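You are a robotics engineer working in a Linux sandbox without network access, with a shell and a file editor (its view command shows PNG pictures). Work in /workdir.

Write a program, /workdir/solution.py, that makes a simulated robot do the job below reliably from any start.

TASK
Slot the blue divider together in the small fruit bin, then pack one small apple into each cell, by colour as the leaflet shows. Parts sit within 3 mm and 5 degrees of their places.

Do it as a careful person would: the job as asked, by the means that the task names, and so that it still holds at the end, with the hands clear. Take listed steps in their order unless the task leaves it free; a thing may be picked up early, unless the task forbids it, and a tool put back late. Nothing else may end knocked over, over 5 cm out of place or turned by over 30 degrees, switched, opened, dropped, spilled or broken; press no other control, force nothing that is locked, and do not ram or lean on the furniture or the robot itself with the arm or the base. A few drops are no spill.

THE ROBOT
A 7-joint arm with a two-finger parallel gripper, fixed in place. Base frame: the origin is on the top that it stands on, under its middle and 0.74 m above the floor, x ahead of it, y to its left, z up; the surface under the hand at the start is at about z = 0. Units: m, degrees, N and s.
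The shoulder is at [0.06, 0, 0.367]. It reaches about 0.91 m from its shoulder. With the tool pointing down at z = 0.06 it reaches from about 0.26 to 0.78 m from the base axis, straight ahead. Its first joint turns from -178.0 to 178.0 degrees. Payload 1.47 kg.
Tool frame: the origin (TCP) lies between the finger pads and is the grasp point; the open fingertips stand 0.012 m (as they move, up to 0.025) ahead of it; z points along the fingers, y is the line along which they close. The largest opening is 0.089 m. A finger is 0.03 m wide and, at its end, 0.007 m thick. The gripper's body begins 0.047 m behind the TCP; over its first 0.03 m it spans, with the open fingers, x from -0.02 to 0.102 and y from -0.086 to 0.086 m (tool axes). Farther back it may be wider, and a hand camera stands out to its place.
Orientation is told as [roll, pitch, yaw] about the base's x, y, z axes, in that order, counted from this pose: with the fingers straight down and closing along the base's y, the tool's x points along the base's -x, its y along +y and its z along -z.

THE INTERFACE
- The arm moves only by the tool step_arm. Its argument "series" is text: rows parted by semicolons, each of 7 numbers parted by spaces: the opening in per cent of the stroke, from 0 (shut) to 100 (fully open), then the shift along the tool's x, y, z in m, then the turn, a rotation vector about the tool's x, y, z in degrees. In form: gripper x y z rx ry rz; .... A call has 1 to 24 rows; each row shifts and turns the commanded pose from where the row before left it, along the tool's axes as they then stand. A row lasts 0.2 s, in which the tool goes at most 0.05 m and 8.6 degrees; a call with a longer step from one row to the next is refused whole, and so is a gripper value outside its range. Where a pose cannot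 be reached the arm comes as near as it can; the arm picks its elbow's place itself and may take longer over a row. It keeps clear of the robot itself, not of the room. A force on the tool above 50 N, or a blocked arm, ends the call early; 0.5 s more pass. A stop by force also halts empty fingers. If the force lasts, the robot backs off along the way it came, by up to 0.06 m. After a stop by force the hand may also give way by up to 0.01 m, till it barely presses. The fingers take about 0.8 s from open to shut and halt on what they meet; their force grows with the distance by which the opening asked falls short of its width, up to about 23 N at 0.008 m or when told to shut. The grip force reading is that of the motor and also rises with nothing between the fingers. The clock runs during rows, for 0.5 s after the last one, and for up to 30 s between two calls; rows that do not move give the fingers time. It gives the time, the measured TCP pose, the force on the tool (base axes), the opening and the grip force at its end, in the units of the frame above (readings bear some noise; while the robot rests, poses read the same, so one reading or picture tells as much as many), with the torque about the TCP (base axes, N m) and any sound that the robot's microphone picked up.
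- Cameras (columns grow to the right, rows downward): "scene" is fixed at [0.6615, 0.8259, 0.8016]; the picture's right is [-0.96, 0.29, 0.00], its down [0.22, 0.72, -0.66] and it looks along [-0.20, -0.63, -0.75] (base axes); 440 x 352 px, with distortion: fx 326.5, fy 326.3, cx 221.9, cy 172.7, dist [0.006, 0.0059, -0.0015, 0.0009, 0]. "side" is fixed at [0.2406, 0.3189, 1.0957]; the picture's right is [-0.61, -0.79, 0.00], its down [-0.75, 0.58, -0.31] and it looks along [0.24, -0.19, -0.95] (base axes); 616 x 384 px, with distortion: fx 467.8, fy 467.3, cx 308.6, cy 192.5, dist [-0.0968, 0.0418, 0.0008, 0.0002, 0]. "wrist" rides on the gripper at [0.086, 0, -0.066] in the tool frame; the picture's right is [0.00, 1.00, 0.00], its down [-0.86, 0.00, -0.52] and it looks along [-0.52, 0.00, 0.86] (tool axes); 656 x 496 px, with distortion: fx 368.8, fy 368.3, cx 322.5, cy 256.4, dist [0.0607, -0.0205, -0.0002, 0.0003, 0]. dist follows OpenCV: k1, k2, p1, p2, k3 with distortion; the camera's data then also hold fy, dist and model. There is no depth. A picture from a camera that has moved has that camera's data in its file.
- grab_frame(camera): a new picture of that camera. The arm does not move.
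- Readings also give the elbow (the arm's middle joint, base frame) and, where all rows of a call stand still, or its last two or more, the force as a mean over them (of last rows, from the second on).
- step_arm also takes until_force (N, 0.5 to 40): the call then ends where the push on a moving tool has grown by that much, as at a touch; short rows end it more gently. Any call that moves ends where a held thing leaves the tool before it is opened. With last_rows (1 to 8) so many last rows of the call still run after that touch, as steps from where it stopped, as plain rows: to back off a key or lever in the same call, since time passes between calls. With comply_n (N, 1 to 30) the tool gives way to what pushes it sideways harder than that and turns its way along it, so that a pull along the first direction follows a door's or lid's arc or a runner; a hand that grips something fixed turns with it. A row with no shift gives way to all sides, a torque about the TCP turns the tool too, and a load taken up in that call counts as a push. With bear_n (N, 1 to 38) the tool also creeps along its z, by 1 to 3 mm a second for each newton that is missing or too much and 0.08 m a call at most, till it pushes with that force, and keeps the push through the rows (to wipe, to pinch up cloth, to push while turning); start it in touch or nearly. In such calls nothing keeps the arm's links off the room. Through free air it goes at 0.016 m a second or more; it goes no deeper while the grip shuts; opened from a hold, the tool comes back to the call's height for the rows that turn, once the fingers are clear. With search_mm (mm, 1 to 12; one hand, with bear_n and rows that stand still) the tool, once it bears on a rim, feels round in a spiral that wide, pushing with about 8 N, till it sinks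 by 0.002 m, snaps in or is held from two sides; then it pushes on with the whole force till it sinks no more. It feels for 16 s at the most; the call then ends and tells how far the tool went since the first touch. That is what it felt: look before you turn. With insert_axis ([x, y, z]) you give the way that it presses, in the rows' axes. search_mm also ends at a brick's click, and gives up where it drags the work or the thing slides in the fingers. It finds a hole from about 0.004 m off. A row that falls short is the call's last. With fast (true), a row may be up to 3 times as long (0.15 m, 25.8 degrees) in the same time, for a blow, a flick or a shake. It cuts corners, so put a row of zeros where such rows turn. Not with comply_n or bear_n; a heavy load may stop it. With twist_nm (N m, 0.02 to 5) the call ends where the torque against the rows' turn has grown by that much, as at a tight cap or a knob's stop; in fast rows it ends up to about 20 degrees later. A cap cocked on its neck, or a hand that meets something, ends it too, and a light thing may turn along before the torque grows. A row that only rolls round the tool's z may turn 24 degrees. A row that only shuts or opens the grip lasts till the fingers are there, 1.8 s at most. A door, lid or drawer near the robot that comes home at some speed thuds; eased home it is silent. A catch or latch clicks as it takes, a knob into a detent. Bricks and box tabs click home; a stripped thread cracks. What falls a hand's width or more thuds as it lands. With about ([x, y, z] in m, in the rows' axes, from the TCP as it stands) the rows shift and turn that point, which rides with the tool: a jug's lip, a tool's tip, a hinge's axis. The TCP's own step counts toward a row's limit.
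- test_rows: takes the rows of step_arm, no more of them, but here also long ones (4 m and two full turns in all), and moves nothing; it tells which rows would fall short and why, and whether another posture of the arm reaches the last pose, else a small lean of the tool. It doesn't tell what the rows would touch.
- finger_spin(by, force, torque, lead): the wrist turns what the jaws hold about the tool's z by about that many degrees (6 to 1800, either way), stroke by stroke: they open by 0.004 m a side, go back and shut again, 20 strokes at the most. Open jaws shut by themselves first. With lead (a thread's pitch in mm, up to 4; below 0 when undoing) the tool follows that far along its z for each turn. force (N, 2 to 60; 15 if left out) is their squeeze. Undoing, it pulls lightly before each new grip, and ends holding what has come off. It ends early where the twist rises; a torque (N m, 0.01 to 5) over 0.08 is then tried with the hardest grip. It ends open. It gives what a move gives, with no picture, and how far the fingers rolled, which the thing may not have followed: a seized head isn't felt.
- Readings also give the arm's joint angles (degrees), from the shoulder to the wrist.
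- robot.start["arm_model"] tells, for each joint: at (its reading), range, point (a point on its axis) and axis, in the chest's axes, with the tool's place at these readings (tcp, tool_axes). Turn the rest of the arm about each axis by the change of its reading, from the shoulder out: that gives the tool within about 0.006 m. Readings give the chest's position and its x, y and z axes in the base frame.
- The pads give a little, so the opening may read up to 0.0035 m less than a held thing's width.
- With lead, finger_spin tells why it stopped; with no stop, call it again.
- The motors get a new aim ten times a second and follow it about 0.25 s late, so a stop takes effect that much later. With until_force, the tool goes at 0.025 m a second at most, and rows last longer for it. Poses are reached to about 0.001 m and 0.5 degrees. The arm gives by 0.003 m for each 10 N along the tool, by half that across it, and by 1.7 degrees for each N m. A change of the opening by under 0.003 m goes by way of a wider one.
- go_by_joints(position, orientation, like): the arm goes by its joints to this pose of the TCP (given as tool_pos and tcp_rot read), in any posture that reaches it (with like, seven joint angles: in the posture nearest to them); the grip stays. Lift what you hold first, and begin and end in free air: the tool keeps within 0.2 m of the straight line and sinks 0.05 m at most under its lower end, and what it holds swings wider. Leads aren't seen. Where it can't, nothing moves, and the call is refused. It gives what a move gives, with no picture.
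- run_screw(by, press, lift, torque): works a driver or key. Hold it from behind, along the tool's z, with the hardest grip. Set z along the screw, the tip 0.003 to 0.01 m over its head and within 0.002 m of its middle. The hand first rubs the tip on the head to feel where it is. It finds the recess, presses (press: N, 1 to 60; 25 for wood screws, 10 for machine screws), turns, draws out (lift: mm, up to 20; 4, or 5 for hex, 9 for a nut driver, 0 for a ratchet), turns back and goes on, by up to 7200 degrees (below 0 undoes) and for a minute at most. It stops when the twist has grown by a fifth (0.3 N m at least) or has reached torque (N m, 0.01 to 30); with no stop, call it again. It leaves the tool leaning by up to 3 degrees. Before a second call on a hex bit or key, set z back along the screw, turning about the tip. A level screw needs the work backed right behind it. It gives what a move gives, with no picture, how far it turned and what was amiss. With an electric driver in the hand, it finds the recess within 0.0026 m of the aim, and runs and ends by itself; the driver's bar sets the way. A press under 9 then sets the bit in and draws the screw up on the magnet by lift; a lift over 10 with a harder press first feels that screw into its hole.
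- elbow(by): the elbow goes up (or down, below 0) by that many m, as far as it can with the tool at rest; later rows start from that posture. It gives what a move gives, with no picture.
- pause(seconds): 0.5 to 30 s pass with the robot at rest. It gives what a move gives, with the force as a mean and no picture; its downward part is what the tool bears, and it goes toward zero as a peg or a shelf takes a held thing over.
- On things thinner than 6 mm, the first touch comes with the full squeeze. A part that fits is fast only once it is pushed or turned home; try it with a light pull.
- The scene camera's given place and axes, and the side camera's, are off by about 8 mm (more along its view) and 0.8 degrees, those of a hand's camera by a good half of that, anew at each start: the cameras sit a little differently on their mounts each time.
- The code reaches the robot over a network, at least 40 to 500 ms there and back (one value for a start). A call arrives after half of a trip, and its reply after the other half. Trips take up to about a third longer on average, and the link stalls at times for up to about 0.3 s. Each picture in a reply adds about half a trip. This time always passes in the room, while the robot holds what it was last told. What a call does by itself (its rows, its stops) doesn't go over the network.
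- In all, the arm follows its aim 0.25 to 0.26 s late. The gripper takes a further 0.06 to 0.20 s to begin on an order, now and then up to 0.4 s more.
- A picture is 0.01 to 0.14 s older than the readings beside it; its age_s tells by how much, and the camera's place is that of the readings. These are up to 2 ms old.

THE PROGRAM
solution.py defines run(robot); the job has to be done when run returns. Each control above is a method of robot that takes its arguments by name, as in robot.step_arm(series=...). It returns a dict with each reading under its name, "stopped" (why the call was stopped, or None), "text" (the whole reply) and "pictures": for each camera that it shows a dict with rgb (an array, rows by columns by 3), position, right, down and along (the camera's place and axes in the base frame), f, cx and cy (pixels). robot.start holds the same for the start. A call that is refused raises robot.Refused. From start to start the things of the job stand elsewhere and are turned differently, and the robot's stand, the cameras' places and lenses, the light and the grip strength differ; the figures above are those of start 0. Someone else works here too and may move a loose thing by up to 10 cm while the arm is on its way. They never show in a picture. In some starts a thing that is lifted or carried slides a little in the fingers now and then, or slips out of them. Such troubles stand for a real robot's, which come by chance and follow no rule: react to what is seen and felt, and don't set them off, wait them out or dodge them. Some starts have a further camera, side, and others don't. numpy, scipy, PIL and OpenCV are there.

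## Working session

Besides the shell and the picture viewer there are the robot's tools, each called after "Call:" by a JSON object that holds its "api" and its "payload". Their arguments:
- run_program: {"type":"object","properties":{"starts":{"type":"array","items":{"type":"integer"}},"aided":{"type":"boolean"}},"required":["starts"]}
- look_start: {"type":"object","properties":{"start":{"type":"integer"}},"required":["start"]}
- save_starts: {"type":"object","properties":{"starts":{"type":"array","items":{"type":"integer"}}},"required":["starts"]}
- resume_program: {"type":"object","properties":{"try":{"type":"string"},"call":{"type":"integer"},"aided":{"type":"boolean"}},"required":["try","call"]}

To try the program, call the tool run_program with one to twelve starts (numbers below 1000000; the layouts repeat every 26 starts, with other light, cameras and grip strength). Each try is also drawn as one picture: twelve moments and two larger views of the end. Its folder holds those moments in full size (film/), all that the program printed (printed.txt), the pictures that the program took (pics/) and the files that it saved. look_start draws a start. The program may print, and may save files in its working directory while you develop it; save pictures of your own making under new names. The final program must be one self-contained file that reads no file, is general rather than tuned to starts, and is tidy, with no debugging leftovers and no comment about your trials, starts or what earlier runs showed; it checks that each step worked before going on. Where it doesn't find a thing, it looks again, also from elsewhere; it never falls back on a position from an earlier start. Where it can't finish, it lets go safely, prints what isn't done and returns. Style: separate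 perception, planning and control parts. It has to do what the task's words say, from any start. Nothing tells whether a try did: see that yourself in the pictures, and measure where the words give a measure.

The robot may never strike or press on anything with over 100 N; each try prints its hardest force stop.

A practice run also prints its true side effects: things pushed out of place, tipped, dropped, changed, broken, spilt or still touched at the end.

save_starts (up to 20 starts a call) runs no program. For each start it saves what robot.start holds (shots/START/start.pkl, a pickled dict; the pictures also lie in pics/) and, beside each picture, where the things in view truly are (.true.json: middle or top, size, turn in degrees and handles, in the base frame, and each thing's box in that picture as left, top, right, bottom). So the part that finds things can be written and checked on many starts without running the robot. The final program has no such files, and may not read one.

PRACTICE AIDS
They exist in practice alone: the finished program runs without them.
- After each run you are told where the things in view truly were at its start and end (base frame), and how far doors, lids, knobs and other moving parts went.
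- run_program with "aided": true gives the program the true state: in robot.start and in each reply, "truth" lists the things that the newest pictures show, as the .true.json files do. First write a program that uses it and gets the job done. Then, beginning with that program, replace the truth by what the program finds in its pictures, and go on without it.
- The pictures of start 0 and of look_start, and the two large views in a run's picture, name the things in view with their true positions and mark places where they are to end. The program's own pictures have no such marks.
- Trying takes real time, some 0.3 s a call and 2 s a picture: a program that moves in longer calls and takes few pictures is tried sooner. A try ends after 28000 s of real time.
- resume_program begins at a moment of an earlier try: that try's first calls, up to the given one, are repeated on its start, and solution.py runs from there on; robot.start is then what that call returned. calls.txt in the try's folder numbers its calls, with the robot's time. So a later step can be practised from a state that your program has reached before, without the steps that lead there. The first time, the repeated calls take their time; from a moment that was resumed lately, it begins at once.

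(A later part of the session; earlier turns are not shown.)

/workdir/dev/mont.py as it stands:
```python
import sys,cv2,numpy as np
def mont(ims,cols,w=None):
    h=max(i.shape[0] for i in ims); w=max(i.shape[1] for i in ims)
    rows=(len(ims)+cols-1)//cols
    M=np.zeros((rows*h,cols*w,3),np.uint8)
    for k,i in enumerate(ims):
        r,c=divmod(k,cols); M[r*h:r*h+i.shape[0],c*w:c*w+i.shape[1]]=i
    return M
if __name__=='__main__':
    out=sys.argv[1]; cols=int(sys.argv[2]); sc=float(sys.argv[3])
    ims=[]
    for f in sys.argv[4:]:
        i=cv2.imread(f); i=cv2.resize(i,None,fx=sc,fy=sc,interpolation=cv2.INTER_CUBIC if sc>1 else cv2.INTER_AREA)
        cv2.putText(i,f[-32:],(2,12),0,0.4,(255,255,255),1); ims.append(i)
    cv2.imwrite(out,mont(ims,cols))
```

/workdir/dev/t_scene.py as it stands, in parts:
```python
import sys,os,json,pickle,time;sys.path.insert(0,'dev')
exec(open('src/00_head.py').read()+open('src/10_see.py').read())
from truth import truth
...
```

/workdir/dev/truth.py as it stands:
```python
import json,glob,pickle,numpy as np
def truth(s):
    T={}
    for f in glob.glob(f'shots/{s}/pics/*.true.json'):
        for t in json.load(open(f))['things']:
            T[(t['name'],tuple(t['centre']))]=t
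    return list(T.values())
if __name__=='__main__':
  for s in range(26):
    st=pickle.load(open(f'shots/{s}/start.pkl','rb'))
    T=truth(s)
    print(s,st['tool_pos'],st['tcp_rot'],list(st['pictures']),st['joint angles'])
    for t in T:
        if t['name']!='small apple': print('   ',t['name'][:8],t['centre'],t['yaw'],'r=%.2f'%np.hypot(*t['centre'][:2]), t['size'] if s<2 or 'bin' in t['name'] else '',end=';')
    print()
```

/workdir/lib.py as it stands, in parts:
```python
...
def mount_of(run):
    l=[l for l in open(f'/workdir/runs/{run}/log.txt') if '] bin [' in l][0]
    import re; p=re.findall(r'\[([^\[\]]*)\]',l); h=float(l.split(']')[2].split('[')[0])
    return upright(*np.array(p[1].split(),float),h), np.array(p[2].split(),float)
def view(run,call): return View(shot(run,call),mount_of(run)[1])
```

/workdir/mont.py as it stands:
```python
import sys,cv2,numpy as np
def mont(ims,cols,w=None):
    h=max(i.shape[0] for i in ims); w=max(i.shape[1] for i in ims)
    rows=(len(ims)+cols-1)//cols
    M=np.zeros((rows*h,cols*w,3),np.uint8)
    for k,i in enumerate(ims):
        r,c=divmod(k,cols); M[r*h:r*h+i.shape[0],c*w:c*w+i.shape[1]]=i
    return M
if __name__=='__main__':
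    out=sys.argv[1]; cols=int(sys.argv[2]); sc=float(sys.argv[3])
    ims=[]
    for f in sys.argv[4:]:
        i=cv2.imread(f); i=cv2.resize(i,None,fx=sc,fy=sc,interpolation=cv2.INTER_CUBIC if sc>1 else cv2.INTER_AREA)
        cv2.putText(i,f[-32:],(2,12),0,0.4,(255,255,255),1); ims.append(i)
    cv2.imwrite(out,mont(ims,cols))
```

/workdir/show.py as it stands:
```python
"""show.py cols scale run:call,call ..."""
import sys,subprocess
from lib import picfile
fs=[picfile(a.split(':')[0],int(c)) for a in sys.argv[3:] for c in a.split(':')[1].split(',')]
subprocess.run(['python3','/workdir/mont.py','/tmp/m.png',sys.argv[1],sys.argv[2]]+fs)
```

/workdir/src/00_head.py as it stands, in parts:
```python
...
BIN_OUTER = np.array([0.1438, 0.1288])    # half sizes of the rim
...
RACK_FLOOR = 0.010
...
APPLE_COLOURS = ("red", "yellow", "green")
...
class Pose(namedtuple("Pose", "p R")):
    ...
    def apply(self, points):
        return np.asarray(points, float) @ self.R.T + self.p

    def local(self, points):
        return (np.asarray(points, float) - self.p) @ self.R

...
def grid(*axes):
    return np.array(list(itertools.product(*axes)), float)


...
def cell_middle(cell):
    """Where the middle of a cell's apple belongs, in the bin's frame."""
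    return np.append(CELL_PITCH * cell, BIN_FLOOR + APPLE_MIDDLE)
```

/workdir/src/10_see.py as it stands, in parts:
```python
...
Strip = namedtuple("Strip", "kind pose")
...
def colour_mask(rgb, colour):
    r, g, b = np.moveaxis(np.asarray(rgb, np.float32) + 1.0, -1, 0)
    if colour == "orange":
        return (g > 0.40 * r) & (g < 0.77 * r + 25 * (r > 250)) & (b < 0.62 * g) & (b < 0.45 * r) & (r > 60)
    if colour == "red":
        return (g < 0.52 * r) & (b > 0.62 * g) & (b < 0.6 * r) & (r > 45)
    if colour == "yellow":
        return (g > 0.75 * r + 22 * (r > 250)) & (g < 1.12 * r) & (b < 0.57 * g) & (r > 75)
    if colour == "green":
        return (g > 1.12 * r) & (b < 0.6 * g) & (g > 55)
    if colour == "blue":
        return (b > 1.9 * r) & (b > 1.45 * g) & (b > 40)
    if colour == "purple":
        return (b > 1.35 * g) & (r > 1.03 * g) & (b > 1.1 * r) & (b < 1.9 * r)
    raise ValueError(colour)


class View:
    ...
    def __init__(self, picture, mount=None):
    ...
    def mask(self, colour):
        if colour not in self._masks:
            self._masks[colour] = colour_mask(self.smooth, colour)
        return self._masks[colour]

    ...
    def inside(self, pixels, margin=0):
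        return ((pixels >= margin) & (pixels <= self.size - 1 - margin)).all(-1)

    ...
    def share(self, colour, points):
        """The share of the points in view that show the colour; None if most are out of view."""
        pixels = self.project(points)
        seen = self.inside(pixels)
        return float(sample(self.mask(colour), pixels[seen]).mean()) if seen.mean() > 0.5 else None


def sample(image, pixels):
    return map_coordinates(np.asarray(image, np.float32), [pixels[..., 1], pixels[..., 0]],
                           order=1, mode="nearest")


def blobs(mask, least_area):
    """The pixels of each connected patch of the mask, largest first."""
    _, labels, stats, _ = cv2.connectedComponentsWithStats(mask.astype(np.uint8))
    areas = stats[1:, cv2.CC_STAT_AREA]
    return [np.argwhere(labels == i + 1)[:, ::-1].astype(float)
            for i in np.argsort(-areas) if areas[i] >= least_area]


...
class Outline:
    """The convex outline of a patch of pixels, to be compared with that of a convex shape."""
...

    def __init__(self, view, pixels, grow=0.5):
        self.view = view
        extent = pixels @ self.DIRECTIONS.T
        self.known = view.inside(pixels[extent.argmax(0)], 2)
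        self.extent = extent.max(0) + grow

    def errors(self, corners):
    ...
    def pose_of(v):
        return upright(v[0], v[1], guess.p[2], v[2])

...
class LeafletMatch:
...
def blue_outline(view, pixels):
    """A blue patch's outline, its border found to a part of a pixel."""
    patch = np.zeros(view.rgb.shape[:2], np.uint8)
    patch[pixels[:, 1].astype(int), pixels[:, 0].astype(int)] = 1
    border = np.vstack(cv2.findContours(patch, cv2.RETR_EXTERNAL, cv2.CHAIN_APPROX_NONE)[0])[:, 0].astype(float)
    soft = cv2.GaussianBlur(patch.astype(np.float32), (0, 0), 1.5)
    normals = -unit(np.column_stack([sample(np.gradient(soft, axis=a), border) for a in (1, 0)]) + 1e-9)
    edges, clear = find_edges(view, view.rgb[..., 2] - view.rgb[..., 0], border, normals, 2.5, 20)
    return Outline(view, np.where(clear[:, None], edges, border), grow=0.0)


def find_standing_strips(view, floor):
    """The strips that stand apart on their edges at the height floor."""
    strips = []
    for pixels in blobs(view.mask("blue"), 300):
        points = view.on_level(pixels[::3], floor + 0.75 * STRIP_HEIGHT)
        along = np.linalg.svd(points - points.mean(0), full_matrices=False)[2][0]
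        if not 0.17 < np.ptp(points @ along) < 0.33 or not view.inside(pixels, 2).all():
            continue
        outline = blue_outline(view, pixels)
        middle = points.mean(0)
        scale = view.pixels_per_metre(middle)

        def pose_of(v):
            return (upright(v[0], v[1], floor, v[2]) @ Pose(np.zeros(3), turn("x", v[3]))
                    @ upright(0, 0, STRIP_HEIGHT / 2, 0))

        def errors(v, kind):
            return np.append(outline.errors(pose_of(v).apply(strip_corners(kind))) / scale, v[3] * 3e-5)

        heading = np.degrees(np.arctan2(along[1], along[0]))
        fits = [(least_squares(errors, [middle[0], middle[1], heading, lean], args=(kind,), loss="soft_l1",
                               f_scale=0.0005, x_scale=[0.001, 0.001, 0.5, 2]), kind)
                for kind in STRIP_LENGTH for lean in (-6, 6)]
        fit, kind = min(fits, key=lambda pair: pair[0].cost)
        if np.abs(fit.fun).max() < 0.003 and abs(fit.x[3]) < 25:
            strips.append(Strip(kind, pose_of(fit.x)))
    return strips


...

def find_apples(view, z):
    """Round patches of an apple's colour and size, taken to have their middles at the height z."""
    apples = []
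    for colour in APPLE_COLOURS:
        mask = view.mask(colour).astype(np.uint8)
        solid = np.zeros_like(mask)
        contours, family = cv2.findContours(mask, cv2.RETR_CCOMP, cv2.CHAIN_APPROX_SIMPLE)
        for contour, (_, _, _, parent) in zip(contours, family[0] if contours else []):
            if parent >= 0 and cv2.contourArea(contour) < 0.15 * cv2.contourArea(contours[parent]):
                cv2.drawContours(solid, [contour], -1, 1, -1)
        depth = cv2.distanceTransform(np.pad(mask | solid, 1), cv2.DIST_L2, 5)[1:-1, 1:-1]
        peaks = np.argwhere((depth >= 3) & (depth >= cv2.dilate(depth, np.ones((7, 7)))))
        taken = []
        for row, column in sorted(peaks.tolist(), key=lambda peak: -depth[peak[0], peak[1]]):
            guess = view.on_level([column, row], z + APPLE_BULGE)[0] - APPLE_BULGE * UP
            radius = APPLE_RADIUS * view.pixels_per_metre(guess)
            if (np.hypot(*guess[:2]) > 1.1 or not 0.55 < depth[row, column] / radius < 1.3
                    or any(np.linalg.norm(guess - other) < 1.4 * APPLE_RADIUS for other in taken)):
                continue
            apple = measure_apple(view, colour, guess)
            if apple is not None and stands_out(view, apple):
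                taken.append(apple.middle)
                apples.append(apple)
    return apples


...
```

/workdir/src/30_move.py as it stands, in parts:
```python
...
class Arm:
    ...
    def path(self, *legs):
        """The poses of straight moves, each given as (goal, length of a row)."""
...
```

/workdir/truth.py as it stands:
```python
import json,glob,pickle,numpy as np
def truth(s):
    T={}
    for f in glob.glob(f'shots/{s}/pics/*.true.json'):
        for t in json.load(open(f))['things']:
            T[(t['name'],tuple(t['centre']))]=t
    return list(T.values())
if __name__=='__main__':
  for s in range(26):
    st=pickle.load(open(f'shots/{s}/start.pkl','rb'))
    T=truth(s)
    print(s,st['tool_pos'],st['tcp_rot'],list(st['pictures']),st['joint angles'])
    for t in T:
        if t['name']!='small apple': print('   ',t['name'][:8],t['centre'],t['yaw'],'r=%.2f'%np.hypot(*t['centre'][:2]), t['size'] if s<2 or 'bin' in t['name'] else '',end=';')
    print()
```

```bash
cd /workdir && f(){ echo "=== $1"; awk -v a=$2 -v b=$3 '{n=substr($1,2)+0; if(n>=a&&n<=b)print}' runs/020_start$1/log.txt | grep -v joints | cut -c1-250; }; f 52013 56 90 | head; f 52025 54 80 | head;  f 52020 335 410 | grep -v truth | head -20; python3 show.py 2 1 020_start52013:62,65 020_start52025:60,63
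```

```text
=== 52013
[56 85s]   thread 40 [-0.8 -1.1 -0.6] [-0.01 -0.01 -0.01] [ -0.2  -0.4 -39.6   0.    0.    0.2] None
[57 87s]   thread 36 [-0.1 -1.   0.1] [ 0.   -0.01 -0.03] [  0.3  -0.5 -35.9  -0.1   0.   -0.2] None
[58 89s]   thread 32 [-1.4 -0.7  0.3] [ 0.01  0.01 -0.07] [ -0.3   0.  -32.3   0.    0.   -0.2] None
[59 92s] inserted [ 0.2534 -0.0643  0.2157  0.      0.     -0.2706]
[60 92s]   truth in hand [0.0002 0.0006 0.0218] tilt 0
[65 99s] bin moved [-0.2811 -0.1889  0.    ] 0.04
[67 107s] pressed 0.0 -0.5
[71 112s] strips [('short', array([ 0.5896, -0.154 ,  0.0298]), -82.8, -5)]
[73 114s] strips []
=== 52025
[57 100s] bin moved [-0.147  -0.1589  0.    ] 0.0
[59 108s] pressed 0.0 0.5
[62 113s] strips [('short', array([0.1189, 0.3678, 0.0291]), -67.3, 3), ('short', array([0.0175, 0.3256, 0.0292]), -67.2, -2)]
[64 116s] strips [('short', array([0.1183, 0.3673, 0.0292]), -67.3, 1), ('short', array([-0.0371,  0.3172,  0.0292]), -67.3, -1), ('short', array([0.0192, 0.3254, 0.0291]), -67.3, 2)]
[69 122s] strips [('short', array([0.1184, 0.3675, 0.0292]), -67.3, 0), ('short', array([-0.037 ,  0.3171,  0.0292]), -67.2, -1), ('short', array([0.0191, 0.3263, 0.0291]), -67.3, 2)]
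[71 124s] strips [('short', array([0.1184, 0.3678, 0.0292]), -67.3, 1), ('short', array([0.0174, 0.3255, 0.0291]), -67.3, -3)]
[74 126s] strips [('short', array([0.1182, 0.3676, 0.0292]), -67.3, 0), ('short', array([-0.0371,  0.3168,  0.0292]), -67.2, -2), ('short', array([0.018 , 0.3256, 0.0292]), -67.3, -2)]
[76 128s] strips [('short', array([-0.0366,  0.3164,  0.0292]), -66.9, 0), ('short', array([0.1183, 0.3678, 0.0292]), -67.2, 1), ('short', array([0.0178, 0.3256, 0.0292]), -67.3, -2)]
[79 131s] strips [('short', array([0.1183, 0.3674, 0.0292]), -67.3, 0), ('short', array([-0.037 ,  0.3169,  0.0292]), -67.2, -1), ('short', array([0.0192, 0.3265, 0.0291]), -67.3, 3)]
=== 52020
[336 565s] bin moved [-0.0825 -0.0519  0.    ] -0.0
[336 565s] packed r(-1, 1)[-1.5  0.7] r(1, 1)[-0.2  0.9] r(-1, -1)[ 0.2 -0.4] r(1, -1)[0.1 0.6] y(-1, 0)[-1.3 -0.6] y(0, -1)[ 0.7 -3. ]
[341 572s] apple yellow [ 0.305  -0.1494  0.0299]
[344 578s]   there? [-0.584   0.2857  0.    ]
[346 583s] gripped apple 0.0529 [ 0.4905  0.     13.0571] polar [-31.3796   0.2869   0.0429 -11.3796   0.       0.    ]
[354 596s] set down (0, 1) [-0.9408 -0.2948 -0.1    -0.1001  0.1999  0.066 ] 0.0529 widest 0.06430076955821071 wrist 8.685039974614142
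[355 597s] settled [ 0.3852  0.0082 -0.1     0.0002 -0.3     0.0658]
[360 605s] bin moved [-0.3403  0.1541  0.    ] 0.01
[360 605s] packed r(-1, -1)[ 0.1 -0.5] r(1, 1)[-0.1  1.1] r(1, -1)[ 1.3 -0.2] y(-1, 0)[-1.2 -0.6] y(0, 1)[0.1 0.5] y(0, -1)[ 0.6 -3.1]
```

View /tmp/m.png

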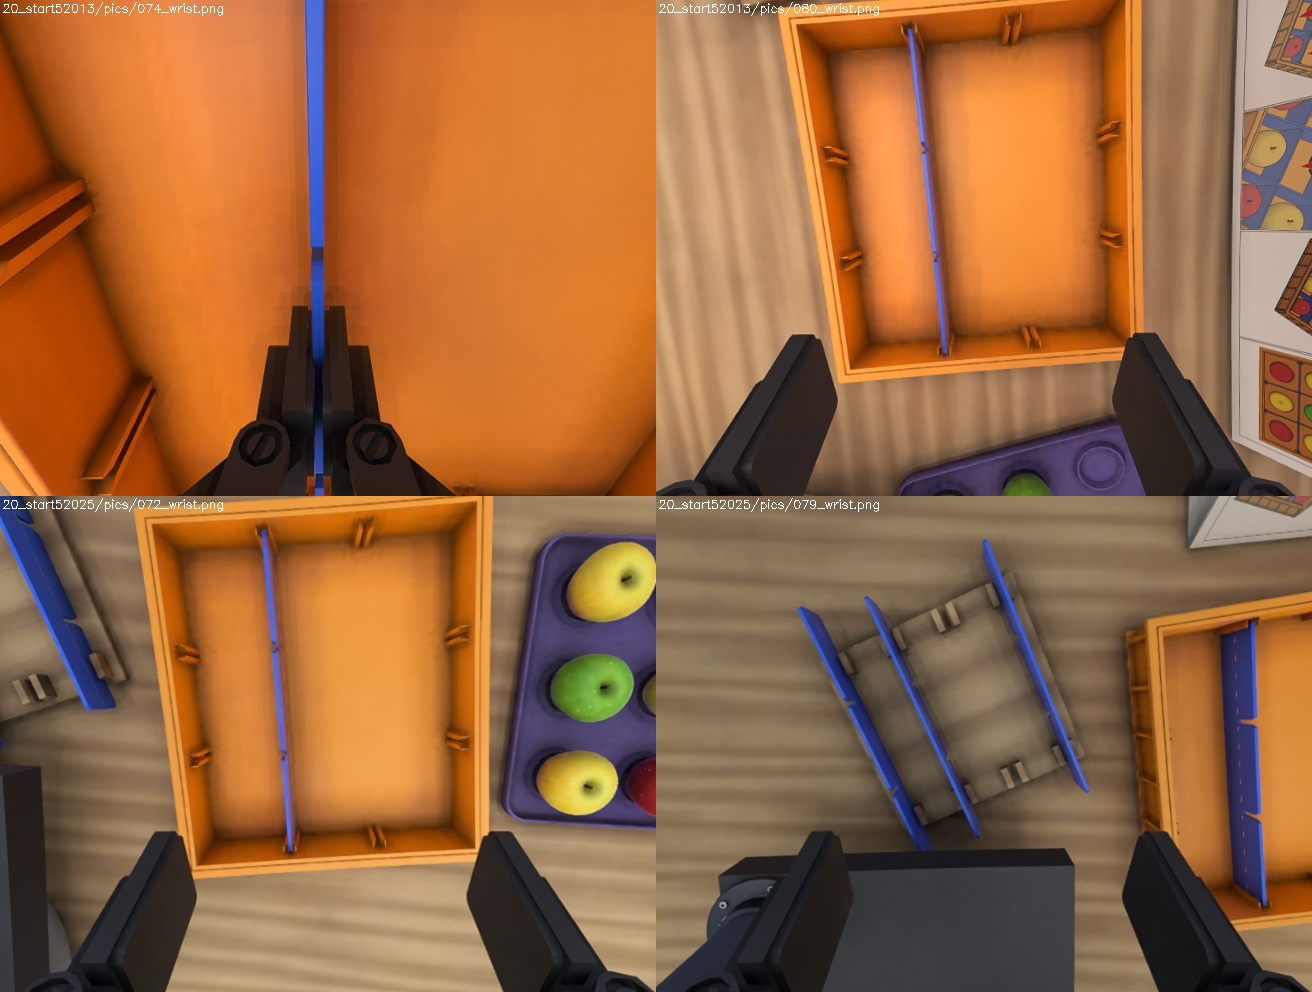

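```bash
cd /workdir && awk '{n=substr($1,2)+0; if(n>=360)print}' runs/020_start52020/log.txt | grep -v joints | cut -c1-200 | head; python3 show.py 2 1 020_start52013:71,73 020_start52020:360,363
```

```text
[360 605s] bin moved [-0.3403  0.1541  0.    ] 0.01
[360 605s] packed r(-1, -1)[ 0.1 -0.5] r(1, 1)[-0.1  1.1] r(1, -1)[ 1.3 -0.2] y(-1, 0)[-1.2 -0.6] y(0, 1)[0.1 0.5] y(0, -1)[ 0.6 -3.1]
[362 607s] close (0, 1) [0.5855 1.1802] apple-truth [ 0.1005 -1.7961 -0.0571]
```

View /tmp/m.png

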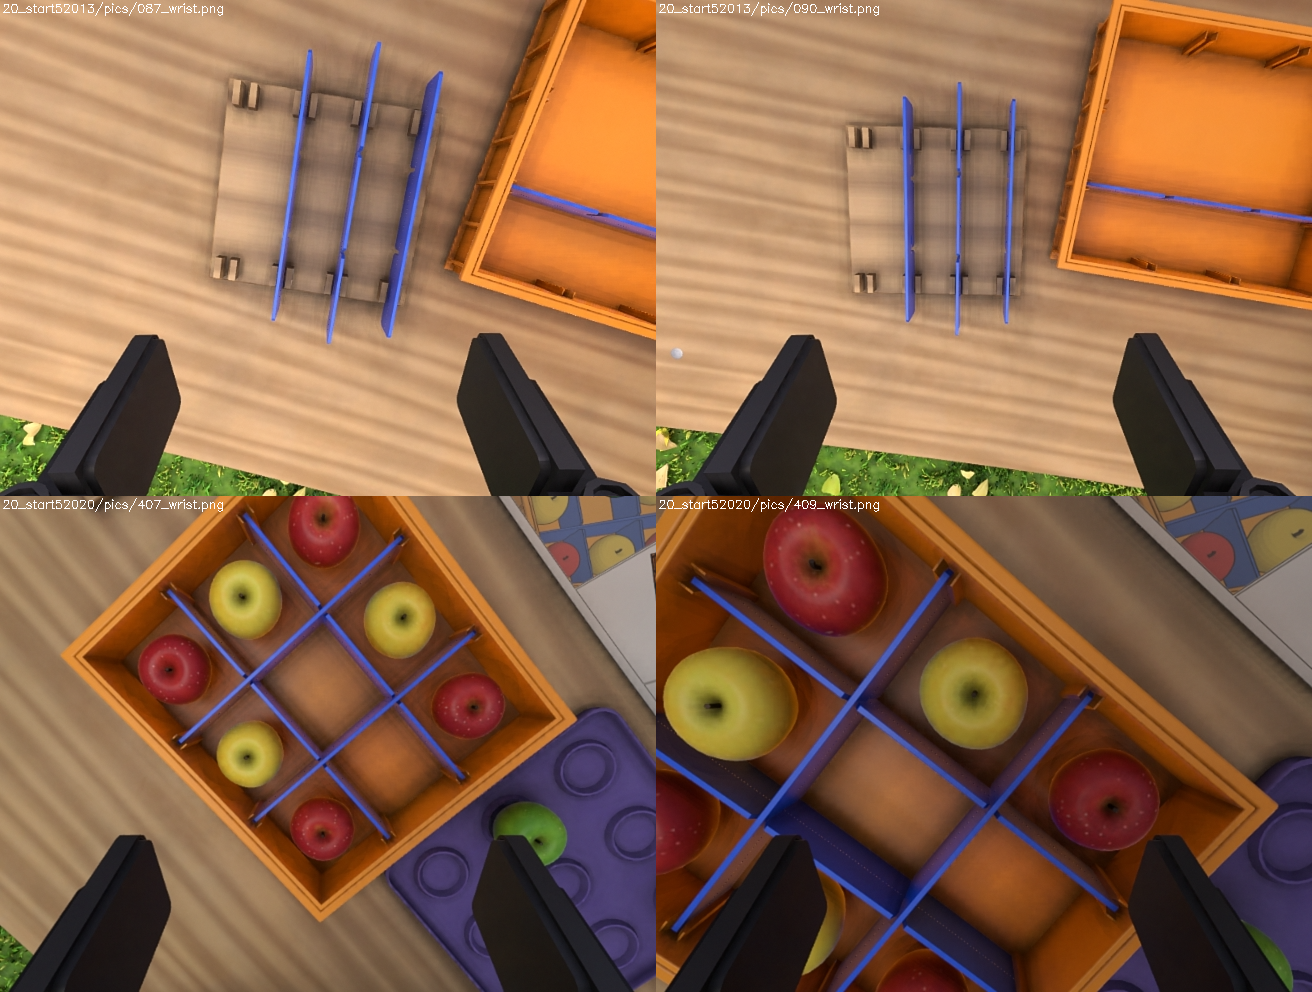

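```bash
cd /workdir && for s in 52002 52010 52020 52021 52023; do grep -hE "\] apple " runs/020_start$s/log.txt | awk '{print $5,$6,$7}' | tr -d '[]' | awk '{printf "(%.3f %.3f) ",$1,$2}'; echo; done; grep -h "NOT THERE" runs/020*/log.txt; cat > /tmp/b1.py <<'EOF'
import sys; sys.path.insert(0,'/workdir')
from lib import *
import re,os
for d in sorted(glob.glob('/workdir/runs/0[12][046]_start*')):
    run=os.path.basename(d)
    if not os.path.exists(d+'/log.txt'): continue
    L=[l for l in open(d+'/log.txt') if '] strips [(' in l]
    if not L: continue
    try: c=int(L[0][1:].split()[0]); v=view(run,c)
    except Exception as e: continue
    r,g,b=np.moveaxis(v.smooth+1,-1,0)
    m=(b>1.25*g)&(b>1.2*r)&(g>0.95*r)
    m=cv2.erode(m.astype(np.uint8),np.ones((2,2)))>0
    px=v.smooth[m]+1; top=px[px[:,2]>np.percentile(px[:,2],75)]
    # tray
    t=v.smooth[cv2.erode(v.mask('purple').astype(np.uint8),np.ones((5,5)))>0]+1
    print(run,np.median(top,0).round(),'b/r %.2f b/g %.2f g/r %.2f'%(np.median(top[:,2]/top[:,0]),np.median(top[:,2]/top[:,1]),np.median(top[:,1]/top[:,0])), 'tray' ,np.median(t,0).round() if len(t)>200 else '')
EOF
python3 /tmp/b1.py
```

```text
(0.215 -0.470) (0.374 -0.487) (0.286 -0.558) (0.207 -0.550) (0.224 -0.391) (0.295 -0.479) (0.528 -0.434) (0.366 -0.567) (0.528 -0.433) (0.303 -0.399) 
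(0.170 -0.143) (0.286 -0.253) (0.173 -0.256) (0.116 -0.202) (0.115 -0.201) (0.226 -0.085) (0.228 -0.198) (0.460 -0.246) (0.231 -0.311) (0.284 -0.141) 
(0.249 -0.093) (0.361 -0.206) (0.192 -0.148) (0.279 -0.391) (0.306 -0.036) (0.418 -0.150) (0.305 -0.149) 
(0.353 -0.224) (0.246 -0.258) (0.211 -0.150) (0.175 -0.222) (0.459 -0.167) (0.248 -0.079) (0.283 -0.187) (0.317 -0.295) (0.319 -0.116) 
(0.321 -0.247) (0.162 -0.250) (0.163 -0.329) (0.465 -0.460) (0.321 -0.167) (0.161 -0.169) (0.241 -0.248) (0.322 -0.327) (0.241 -0.168) 
[34 54s] STRIP NOT THERE
014_start15 [ 69. 103. 227.] b/r 3.25 b/g 2.21 g/r 1.48 tray 
014_start18 [ 84. 110. 217.] b/r 2.59 b/g 1.98 g/r 1.31 tray 
014_start2 [ 72. 101. 207.] b/r 2.93 b/g 2.06 g/r 1.42 tray 
014_start4 [ 68. 100. 214.] b/r 3.14 b/g 2.13 g/r 1.47 tray 
016_start18 [ 87. 111. 215.] b/r 2.51 b/g 1.95 g/r 1.29 tray 
016_start26 [ 79. 108. 219.] b/r 2.73 b/g 2.03 g/r 1.35 tray 
016_start27 [ 57.  84. 183.] b/r 3.17 b/g 2.17 g/r 1.46 tray 
016_start31 [ 71.  93. 193.] b/r 2.75 b/g 2.09 g/r 1.31 tray 
016_start39 [ 67.  93. 195.] b/r 2.87 b/g 2.09 g/r 1.38 tray 
016_start4 [ 70. 102. 212.] b/r 3.00 b/g 2.09 g/r 1.44 tray 
020_start52001 [ 67.  92. 199.] b/r 2.92 b/g 2.15 g/r 1.36 tray 
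020_start52002 [ 84. 108. 208.] b/r 2.46 b/g 1.92 g/r 1.28 tray 
020_start52004 [ 69.  96. 199.] b/r 2.89 b/g 2.09 g/r 1.37 tray 
020_start52005 [ 90. 117. 228.] b/r 2.56 b/g 1.97 g/r 1.30 tray 
020_start52010 [ 84. 113. 229.] b/r 2.71 b/g 2.03 g/r 1.34 tray 
020_start52013 [ 91. 117. 225.] b/r 2.46 b/g 1.92 g/r 1.29 tray 
020_start52015 [ 81. 112. 221.] b/r 2.76 b/g 1.99 g/r 1.39 tray 
020_start52016 [ 75. 103. 220.] b/r 2.96 b/g 2.14 g/r 1.39 tray 
020_start52020 [ 67.  88. 185.] b/r 2.74 b/g 2.06 g/r 1.33 tray 
020_start52021 [ 68.  95. 209.] b/r 3.08 b/g 2.19 g/r 1.40 tray 
020_start52023 [ 90. 114. 217.] b/r 2.41 b/g 1.92 g/r 1.26 tray 
020_start52025 [ 72. 100. 200.] b/r 2.82 b/g 2.02 g/r 1.39 tray 
```

```bash
cd /workdir && f(){ echo "=== $1"; awk -v a=$2 -v b=$3 '{n=substr($1,2)+0; if(n>=a&&n<=b)print}' runs/020_start$1/log.txt | cut -c1-170; }; f 52010 305 332; f 52002 404 420; grep -h joints runs/020*/log.txt | grep -c True;  grep -h joints runs/020*/log.txt | grep False | python3 -c "
import sys,re,numpy as np
V=[np.abs(np.array(re.findall(r'\[([^\]]*)\]',l)[1].split(),float)).max() for l in sys.stdin]; V=np.array(V); print(len(V),(V>20).sum(),np.sort(V)[-12:].round())"; grep -h -B1 -A3 RELIEF runs/020_start52002/log.txt | cut -c1-150 | head -30
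```

```text
=== 52010
[305 506s]   joints [-10.9375  -0.8907  12.5207  -0.4558  13.8352   4.1664  -9.8281] False
[306 506s] bin moved [0.1795 0.045  0.    ] -0.0
[306 506s] packed r(-1, 1)[-2.   0.8] r(1, -1)[0.6 0.4] r(-1, -1)[0.3 0.1]
[307 509s]   joints [ 6.4186 -0.1106 -6.5487  0.0066 -1.7786 -1.2957  1.4423] False
[308 509s] close (1, -1) [-1.0057  0.89  ] apple-truth [-0.9084  1.5093  0.2385]
[309 512s]   joints [ 32.0066  -4.3069 -38.1568   1.0361 -20.0497  -3.8914  13.696 ] True
[311 513s] apple red [ 0.1161 -0.2022  0.0292]
[316 521s]   there? [-1.3307  0.366   0.    ]
[317 523s]   STOP stopped in row 3: the arm was blocked (arm near the robot's body); the commanded pose is now the measured one
[317 523s] SETBACK the fingers met something beside the apple
[319 529s]   joints [-25.854   -8.0353  35.1794  -0.2385  44.6936   1.0954 -30.175 ] True
[321 530s] bin moved [-0.0737 -0.5334  0.    ] -0.0
[321 530s] packed r(1, -1)[0.4 0.3] r(-1, 1)[-2.5  0.3] r(-1, -1)[0.1 0.2]
[322 536s]   joints [ 0.4584 -0.3239 -0.7388  0.2052  0.2873  0.1768 -0.4652] False
[323 536s] apple red [ 0.1154 -0.201   0.0292]
[327 542s]   there? [-0.4134 -0.7166  0.    ]
[329 547s] gripped apple 0.0545 [ 0.6704  0.     12.9524] polar [-74.6226   0.2097   0.0427   5.3774   0.4686   4.978 ]
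[330 547s]   truth in hand [ 0.0027 -0.0003  0.013 ] tilt 0
[332 550s]   truth in hand [ 0.0023 -0.0001  0.013 ] tilt 0
=== 52002
[404 753s] apple yellow [ 0.5285 -0.4339  0.0295]
[408 762s]   there? [ 1.9502 -1.3014  0.    ]
[410 767s] gripped apple 0.0546 [-0.1     0.     12.8101] polar [-42.8047   0.6385   0.0425  -2.8047   0.       0.    ]
[411 767s]   truth in hand [-0.0003 -0.0011  0.0163] tilt 0
[413 771s]   truth in hand [ 0.0001 -0.001   0.0163] tilt 0
[415 775s]   truth in hand [ 0.0008 -0.0007  0.0165] tilt 0
[417 778s] set down (0, -1) [  0.9478   0.4255 -55.3      0.2001  -0.0998   0.1394] 0.0546 widest 0.06489899947474095 wrist -7.6613145555595565
[417 778s] SETBACK the apple met something above the cell's floor
259
379 3 [ 20.  20.  20.  20.  20.  20.  20.  20.  20.  93. 111. 150.]
[42 75s]   thread 52 [-0.5  0.2 -0.9] [0.04 0.03 0.01] [  0.3  -0.5 -52.1   0.1  -0.1   0.2] None
[43 77s]   thread 48 [1.6 1.1 1.8] [ 0.03  0.14 -0.01] [  0.7  -0.4 -48.5   0.1  -0.2   0.3] RELIEF [1.5 0.  0. ] 0.00
[46 83s]   thread 48 [1.1 1.  0.7] [ 0.02  0.04 -0.02] [  0.    0.4 -48.    0.1  -0.2  -0.3] None
[47 85s]   thread 44 [-0.3  0.3  0.2] [0.08 0.01 0.06] [  0.1   0.1 -43.9  -0.2   0.3  -0.3] None
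[48 87s]   thread 40 [ 0.9  0.5 -0.3] [-0.    0.01  0.  ] [  0.4   0.1 -40.1   0.1  -0.1  -0.2] None
[49 89s]   thread 36 [ 0.5  0.5 -0.4] [ 0.01 -0.01  0.  ] [  0.5  -0.2 -36.2  -0.   -0.2  -0.2] None
[50 91s]   thread 32 [3.1 0.9 1.6] [-0.02  0.06  0.02] [  0.2  -0.2 -32.    0.1  -0.   -0.1] RELIEF [1. 0. 0.] 0.00
[53 97s]   thread 32 [-0.7  0.8 -0.1] [-0.    0.03  0.02] [ -0.1   0.2 -32.    0.1  -0.   -0.1] None
[54 100s] inserted [-0.0774  0.1619  0.2162  0.1    -0.0001 -0.1093]
[55 100s]   truth in hand [-0.0018 -0.0002  0.0215] tilt 0
--
[159 294s]   thread 64 [-0.9 -1.2  0.5] [ 0.   -0.07  0.01] [ -0.3  -0.6 -63.6   0.1  -0.   -0. ] None
[160 296s]   thread 60 [-2.1 -1.1 -0.3] [ 0.01 -0.05  0.03] [ -0.5  -0.7 -59.7   0.1  -0.   -0. ] RELIEF [-1.  0.  0.] 0.00
[163 303s]   thread 60 [-1.7 -1.3  0.5] [-0.01 -0.07  0.03] [  0.5  -0.2 -60.1   0.    0.   -0. ] None
[164 305s]   thread 56 [-2.4 -1.4  0.3] [ 0.01 -0.1   0.04] [ -0.3   0.  -55.2   0.    0.   -0. ] RELIEF [-1.  0.  0.] 0.00
[167 311s]   thread 56 [-1.  -0.6  0.5] [-0.01 -0.03  0.01] [  0.3   0.1 -55.9   0.1  -0.   -0. ] None
[168 313s]   thread 52 [-1.5 -0.3  0.5] [ 0.02 -0.09 -0.01] [ -0.3  -0.  -51.9   0.1  -0.   -0. ] None
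[169 315s]   thread 48 [ 2.1 -1.3  1.5] [0.01 0.04 0.09] [  1.3   0.3 -47.8  -0.2   0.   -0.2] RELIEF [1. 0. 0.] 0.00
[172 321s]   thread 48 [-1.  -1.2  0.9] [ 0.03 -0.07  0.02] [ -0.1   0.4 -48.2  -0.2   0.1  -0.1] None
[173 324s]   thread 44 [ 1.8 -1.1  1. ] [ 0.01 -0.05  0.03] [  1.2  -0.  -43.8  -0.2   0.2  -0.2] None
[174 326s]   thread 40 [ 2.6 -1.   1.5] [-0.01 -0.06  0.  ] [  0.1   0.6 -40.2   0.   -0.1   0.4] RELIEF [1. 0. 0.] 0.00
[177 332s]   thread 40 [-1.4 -1.5  1.4] [ 0.05 -0.08  0.01] [  0.2  -0.3 -40.3  -0.   -0.1  -0.3] None
[178 334s]   thread 36 [-0.3 -2.3  1.3] [-0.01 -0.04 -0.1 ] [  0.1   0.5 -35.8  -0.   -0.1  -0.1] None
[179 336s]   thread 32 [-1.2 -2.3  0.9] [-0.02 -0.09 -0.11] [  0.5   0.3 -31.7  -0.   -0.1  -0. ] None
```

```bash
cd /workdir && python3 - <<'EOF'
import glob,re,numpy as np
np.set_printoptions(precision=2,suppress=True,linewidth=200)
for f in sorted(glob.glob('runs/020*/log.txt')):
    F=[];T=[];G=[]
    for l in open(f):
        if ' thread ' in l:
            h=int(l.split('thread')[1].split()[0]); p=re.findall(r'\[([^\]]*)\]',l)
            a=np.array(p[1].split(),float); b=np.array(p[2].split(),float)
            if h>=56: F.append(a);T.append(b)
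            elif 'None' in l: G.append(b)
    F,T,G=map(np.array,(F,T,G))
    print(f[9:19],len(F),'F rms',np.sqrt((F**2).mean(0)),'max',np.abs(F).max(0),'T rms',np.sqrt((T**2).mean(0)),'max',np.abs(T).max(0),'lower max',np.abs(G).max(0))
EOF
grep -h RELIEF runs/020*/log.txt | cut -c1-130 | grep -v "^\[\(43\|50\|160\|164\|169\|174\) "; grep -h "inserted" runs/020*/log.txt | awk '{print $0}' | python3 -c "
import sys,re,numpy as np
V=np.array([np.array(re.findall(r'\[([^\]]*)\]',l)[1].split(),float) for l in sys.stdin]); print(np.sort(V[:,2]).round(1))"; grep -h pressed runs/020*/log.txt | awk '{printf "%s ",$5}'
```

```text
start52001 12 F rms [0.94 0.63 1.01] max [1.9 1.3 1.8] T rms [0.03 0.04 0.04] max [0.08 0.09 0.11] lower max [0.08 0.11 0.07]
start52002 14 F rms [1.08 0.99 0.32] max [2.4 1.4 0.5] T rms [0.02 0.04 0.02] max [0.06 0.1  0.04] lower max [0.08 0.09 0.11]
start52004 12 F rms [0.73 0.52 0.48] max [1.3 1.1 1.4] T rms [0.03 0.04 0.03] max [0.06 0.06 0.05] lower max [0.06 0.07 0.06]
start52005 12 F rms [0.51 0.57 0.87] max [1.  1.  1.7] T rms [0.04 0.03 0.03] max [0.09 0.05 0.06] lower max [0.09 0.07 0.09]
start52010 12 F rms [0.61 0.56 0.76] max [1.2 0.9 1.4] T rms [0.04 0.03 0.02] max [0.07 0.07 0.04] lower max [0.09 0.09 0.08]
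start52013 3 F rms [0.37 0.67 0.22] max [0.4 0.7 0.3] T rms [0.02 0.04 0.02] max [0.03 0.06 0.03] lower max [0.03 0.02 0.07]
start52015 3 F rms [0.62 0.44 0.62] max [0.7 0.7 0.8] T rms [0.04 0.03 0.02] max [0.05 0.04 0.03] lower max [0.06 0.03 0.06]
start52016 12 F rms [0.68 0.53 0.79] max [1.6 1.  1.7] T rms [0.03 0.03 0.03] max [0.06 0.08 0.06] lower max [0.08 0.06 0.09]
start52020 12 F rms [0.55 0.8  0.62] max [1.5 1.6 1.4] T rms [0.03 0.04 0.03] max [0.05 0.08 0.07] lower max [0.07 0.06 0.08]
start52021 12 F rms [0.71 0.49 0.82] max [1.3 1.  1.7] T rms [0.02 0.04 0.02] max [0.04 0.07 0.04] lower max [0.06 0.05 0.1 ]
start52023 12 F rms [0.7  0.97 0.84] max [1.2 2.1 1.9] T rms [0.03 0.02 0.04] max [0.06 0.05 0.08] lower max [0.04 0.05 0.08]
start52025 3 F rms [0.82 0.26 0.33] max [1.3 0.4 0.4] T rms [0.02 0.04 0.03] max [0.03 0.05 0.03] lower max [0.03 0.06 0.01]
[46 75s]   thread 44 [-3.2  0.5  4.7] [-0.01 -0.36 -0.01] [ -0.6   0.3 -45.   -0.1   0.6   0. ] RELIEF [-1.  0.  0.] 0.00
[58 90s]   thread 44 [2.3 1.2 0.9] [ 0.03  0.01 -0.09] [ -0.3   0.4 -44.7   0.    0.    0.1] RELIEF [1. 0. 0.] 0.00
[97 156s]   thread 48 [ 1.1 -0.2  1.1] [-0.01  0.18  0.05] [  0.   -0.1 -47.4  -0.2  -0.2   0.1] RELIEF [1.5 0.  0. ] 0.00
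[49 80s]   thread 32 [3.  1.1 1.5] [-0.03  0.02 -0.02] [  3.6   0.1 -31.7  -0.2  -0.    0. ] RELIEF [1. 0. 0.] 0.00
[48 69s]   thread 40 [2.8 0.8 0.3] [-0.02  0.02  0.05] [ -0.   -0.1 -39.5  -0.   -0.3  -0.3] RELIEF [1. 0. 0.] 0.00
[46 77s]   thread 44 [-2.1 -2.2 -0.4] [0.06 0.01 0.01] [  0.2  -0.5 -43.6   0.2  -0.1   0. ] RELIEF [-1.  0.  0.] 0.00
[-1.5 -0.5 -0.4 -0.3 -0.2 -0.2 -0.2 -0.2 -0.1 -0.1 -0.1 -0.1 -0.1 -0.
  0.   0.   0.   0.   0.1  0.1  0.1  0.2  0.2  0.2  0.2  0.2  0.2  0.2
  0.2  0.2  0.2  0.3  0.4  0.5  0.6  0.7  0.8  0.8  0.9]
-0.2 -0.4 -0.3 -0.1 -0.5 -0.4 -0.4 0.0 -1.0 -1.1 -0.9 -1.2 -0.4 -0.3 -0.4 -0.3 -0.1 -0.1 -0.1 -0.1 -0.5 -0.4 28.8 37.0 7.0 21.1 -0.3 -0.4 -0.3 -0.4 -0.7 -0.7 -0.8 -0.8 -0.5 -0.9 -1.0 -0.6 0.4 0.7 0.7 0.7 0.5 
```

```bash
cd /workdir && python3 - <<'EOF'
p='src/10_see.py'; s=open(p).read()
s=s.replace('''        return (b > 1.9 * r) & (b > 1.45 * g) & (b > 40)
    if colour == "purple":
        return (b > 1.35 * g) & (r > 1.03 * g) & (b > 1.1 * r) & (b < 1.9 * r)
''','''        deep = (b > 1.9 * r) & (b > 1.45 * g) & (b > 40)
        return deep | ((b > 1.25 * r) & (b > 1.25 * g) & (g > 0.96 * r) & (b > 125))
    if colour == "robot":
        return (r < 1.12 * b) & (b < 1.3 * r) & (b < 110)
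''')
s=s.replace('''    def __init__(self, view, pixels, grow=0.5):
        self.view = view
        extent = pixels @ self.DIRECTIONS.T
        self.known = view.inside(pixels[extent.argmax(0)], 2)
        self.extent = extent.max(0) + grow
''','''    def __init__(self, view, pixels, grow=0.5, cover=None):
        """The patch may go on past the picture's border, and behind what the mask cover marks."""
        self.view = view
        extent = pixels @ self.DIRECTIONS.T
        self.extent = extent.max(0) + grow
        self.known = view.inside(pixels[extent.argmax(0)], 2)
        if cover is not None:
            self.known &= sample(cover, pixels[extent.argmax(0)]) < 0.5
''')
s=s.replace('''    return Outline(view, np.where(clear[:, None], edges, border), grow=0.0)
''','''    cover = cv2.morphologyEx(view.mask("robot").astype(np.uint8), cv2.MORPH_OPEN, np.ones((7, 7)))
    return Outline(view, np.where(clear[:, None], edges, border), 0.0, cv2.dilate(cover, np.ones((9, 9))))
''')
s=s.replace('''    for pixels in blobs(view.mask("blue"), 300):
''','''    for pixels in blobs(cv2.morphologyEx(view.mask("blue").astype(np.uint8), cv2.MORPH_CLOSE, np.ones((5, 5))), 200):
''')
s=s.replace('''        fit, kind = min(fits, key=lambda pair: pair[0].cost)
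        if np.abs(fit.fun).max() < 0.003 and abs(fit.x[3]) < 25:
            strips.append(Strip(kind, pose_of(fit.x)))
''','''        fits = [(fit, kind) for fit, kind in fits if np.abs(fit.fun).max() < 0.003 and abs(fit.x[3]) < 25]
        if len({kind for _, kind in fits}) == 1:
            fit, kind = min(fits, key=lambda pair: pair[0].cost)
            strips.append(Strip(kind, pose_of(fit.x)))
''')
s=s.replace('''"""The strips that stand apart on their edges at the height floor."""''','''"""The strips that stand apart on their edges at the height floor and whose length can be told."""''')
s=s.replace('''def find_apples(view, z):''','''def cell_is_empty(view, bin_pose, cell):
    disc = bin_pose.apply(cell_middle(cell) + 0.015 * grid(*[np.linspace(-1, 1, 7)] * 2, [0.5]))
    shares = [view.share(colour, disc) for colour in APPLE_COLOURS]
    return None not in shares and max(shares) < 0.4


def find_apples(view, z):''')
open(p,'w').write(s)
EOF
cat > /tmp/b2.py <<'EOF'
import sys; sys.path.insert(0,'/workdir')
from lib import *
import re,os
from truth import truth
for d in sorted(glob.glob('/workdir/runs/0[12][046]_start*')):
    run=os.path.basename(d)
    if not os.path.exists(d+'/log.txt'): continue
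    L=[l for l in open(d+'/log.txt') if '] strips [' in l][:7]
    out=run[:3]+run[9:]
    for l in L:
        c=int(l[1:].split()[0]); v=view(run,c); b=mount_of(run)[0]
        S=[s for s in find_standing_strips(v,b.p[2]+RACK_FLOOR) if not (np.abs(b.local(s.pose.p)[:2])<BIN_OUTER).all()]
        old=[(k,np.array(p.split(','),float)) for k,p in re.findall(r"\('(\w+)', array\(\[([^\]]*)\]",l)]
        dd=[min([np.linalg.norm(s.pose.p-p) for k,p in old if k==s.kind]+[1]) for s in S]
        out+=' | %d->%s %.1f'%(len(old),''.join(sorted(s.kind[0] for s in S)),1000*max([x for x in dd if x<0.02]+[0]))
    print(out,flush=True)
EOF
python3 /tmp/b2.py
```

```text
01415 | 4->llss 0.3 | 3->lss 0.0 | 2->ss 0.1 | 1->s 0.1
01418 | 3->lss 1.6 | 3->lss 0.1 | 2->ls 0.1 | 2->ls 0.1 | 2->ls 0.4
0142 | 4->llss 0.9 | 2->ss 0.1 | 3->lss 1.0 | 2->ss 0.1 | 1->s 0.1
0144 | 4->llss 0.3 | 3->lss 0.2 | 2->ss 0.1 | 1->s 0.8
01618 | 4->llss 1.5 | 3->lss 0.1 | 2->ss 0.1 | 1->s 0.3
01626 | 2->lss 0.4 | 2->llss 0.3 | 2->lss 0.5 | 2->ss 0.2 | 1->s 0.1
01627 | 3->lss 0.1 | 3->lss 0.2 | 2->ss 0.1 | 1->s 0.1
01631 | 4->llss 0.1 | 3->lss 0.1 | 3->lss 0.1 | 2->ss 0.1 | 1->s 0.1
01639 | 3->lls 0.1 | 3->lss 0.6 | 2->ss 1.1 | 1->s 0.1
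0164 | 4->llss 0.2 | 3->lss 0.2 | 2->ss 0.0 | 1->s 0.5
02052001 | 3->lss 0.1 | 3->lss 0.4 | 2->ss 0.1 | 1->s 0.0
02052002 | 3->llss 1.7 | 2->ss 0.3 | 1->lss 0.1 | 2->lss 1.5 | 2->lss 1.1 | 3->lss 0.8 | 2->ss 1.0
02052004 | 3->lls 0.2 | 3->lss 0.2 | 2->ss 0.6 | 1->s 0.5
02052005 | 4->llss 0.1 | 2->ss 0.2 | 2->lss 1.2 | 3->lss 0.1 | 3->lss 1.2 | 2->ss 0.1 | 1->s 0.2
02052010 | 4->llss 2.1 | 3->llss 2.0 | 3->lss 0.5 | 1->ss 0.2 | 1->s 0.1
02052013 | 1->lss 0.1 | 1->lss 1.3 | 2->llss 0.4 | 1->lss 0.1 | 0->lss 0.0 | 2->lss 1.7 | 0->lss 0.0
02052015 | 4->llss 0.1 | 3->lss 0.4
02052016 | 4->llss 0.6 | 3->lss 0.3 | 2->ss 0.3 | 1->s 0.1
02052020 | 3->llss 0.2 | 3->lss 0.4 | 3->lss 0.9 | 2->ss 1.0 | 1->s 0.1
02052021 | 4->llss 0.3 | 3->lss 0.1 | 2->ss 0.1 | 1->s 0.1
02052023 | 4->llss 0.5 | 1->ss 0.1 | 1->lss 0.1 | 1->ss 0.0 | 1->lss 0.2 | 3->lss 1.6 | 1->lss 0.0
02052025 | 3->llss 0.3 | 2->lss 0.2 | 3->sss 0.4 | 3->sss 0.1 | 2->ss 0.2 | 3->ss 0.2 | 3->sss 0.2
```

```bash
cd /workdir && cat > /tmp/b3.py <<'EOF'
import sys; sys.path.insert(0,'/workdir')
from lib import *
ims=[]
for run,k in (('020_start52025',2),('020_start52002',1),('020_start52023',1),('020_start52001',0)):
    L=[l for l in open(f'/workdir/runs/{run}/log.txt') if '] strips [' in l]
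    c=int(L[k][1:].split()[0]); v=view(run,c); b=mount_of(run)[0]
    im=v.rgb.astype(np.uint8).copy()
    m=cv2.morphologyEx(v.mask("blue").astype(np.uint8), cv2.MORPH_CLOSE, np.ones((5, 5)))
    cover = cv2.morphologyEx(v.mask("robot").astype(np.uint8), cv2.MORPH_OPEN, np.ones((7, 7)))
    cv2.drawContours(im,cv2.findContours(m,cv2.RETR_LIST,cv2.CHAIN_APPROX_NONE)[0],-1,(255,0,0),1)
    cv2.drawContours(im,cv2.findContours(cover,cv2.RETR_LIST,cv2.CHAIN_APPROX_NONE)[0],-1,(0,255,0),1)
    ims.append(im[...,::-1])
cv2.imwrite('/tmp/m.png',np.vstack([np.hstack(ims[:2]),np.hstack(ims[2:])]))
EOF
python3 /tmp/b3.py
```

```text
(no output)
```

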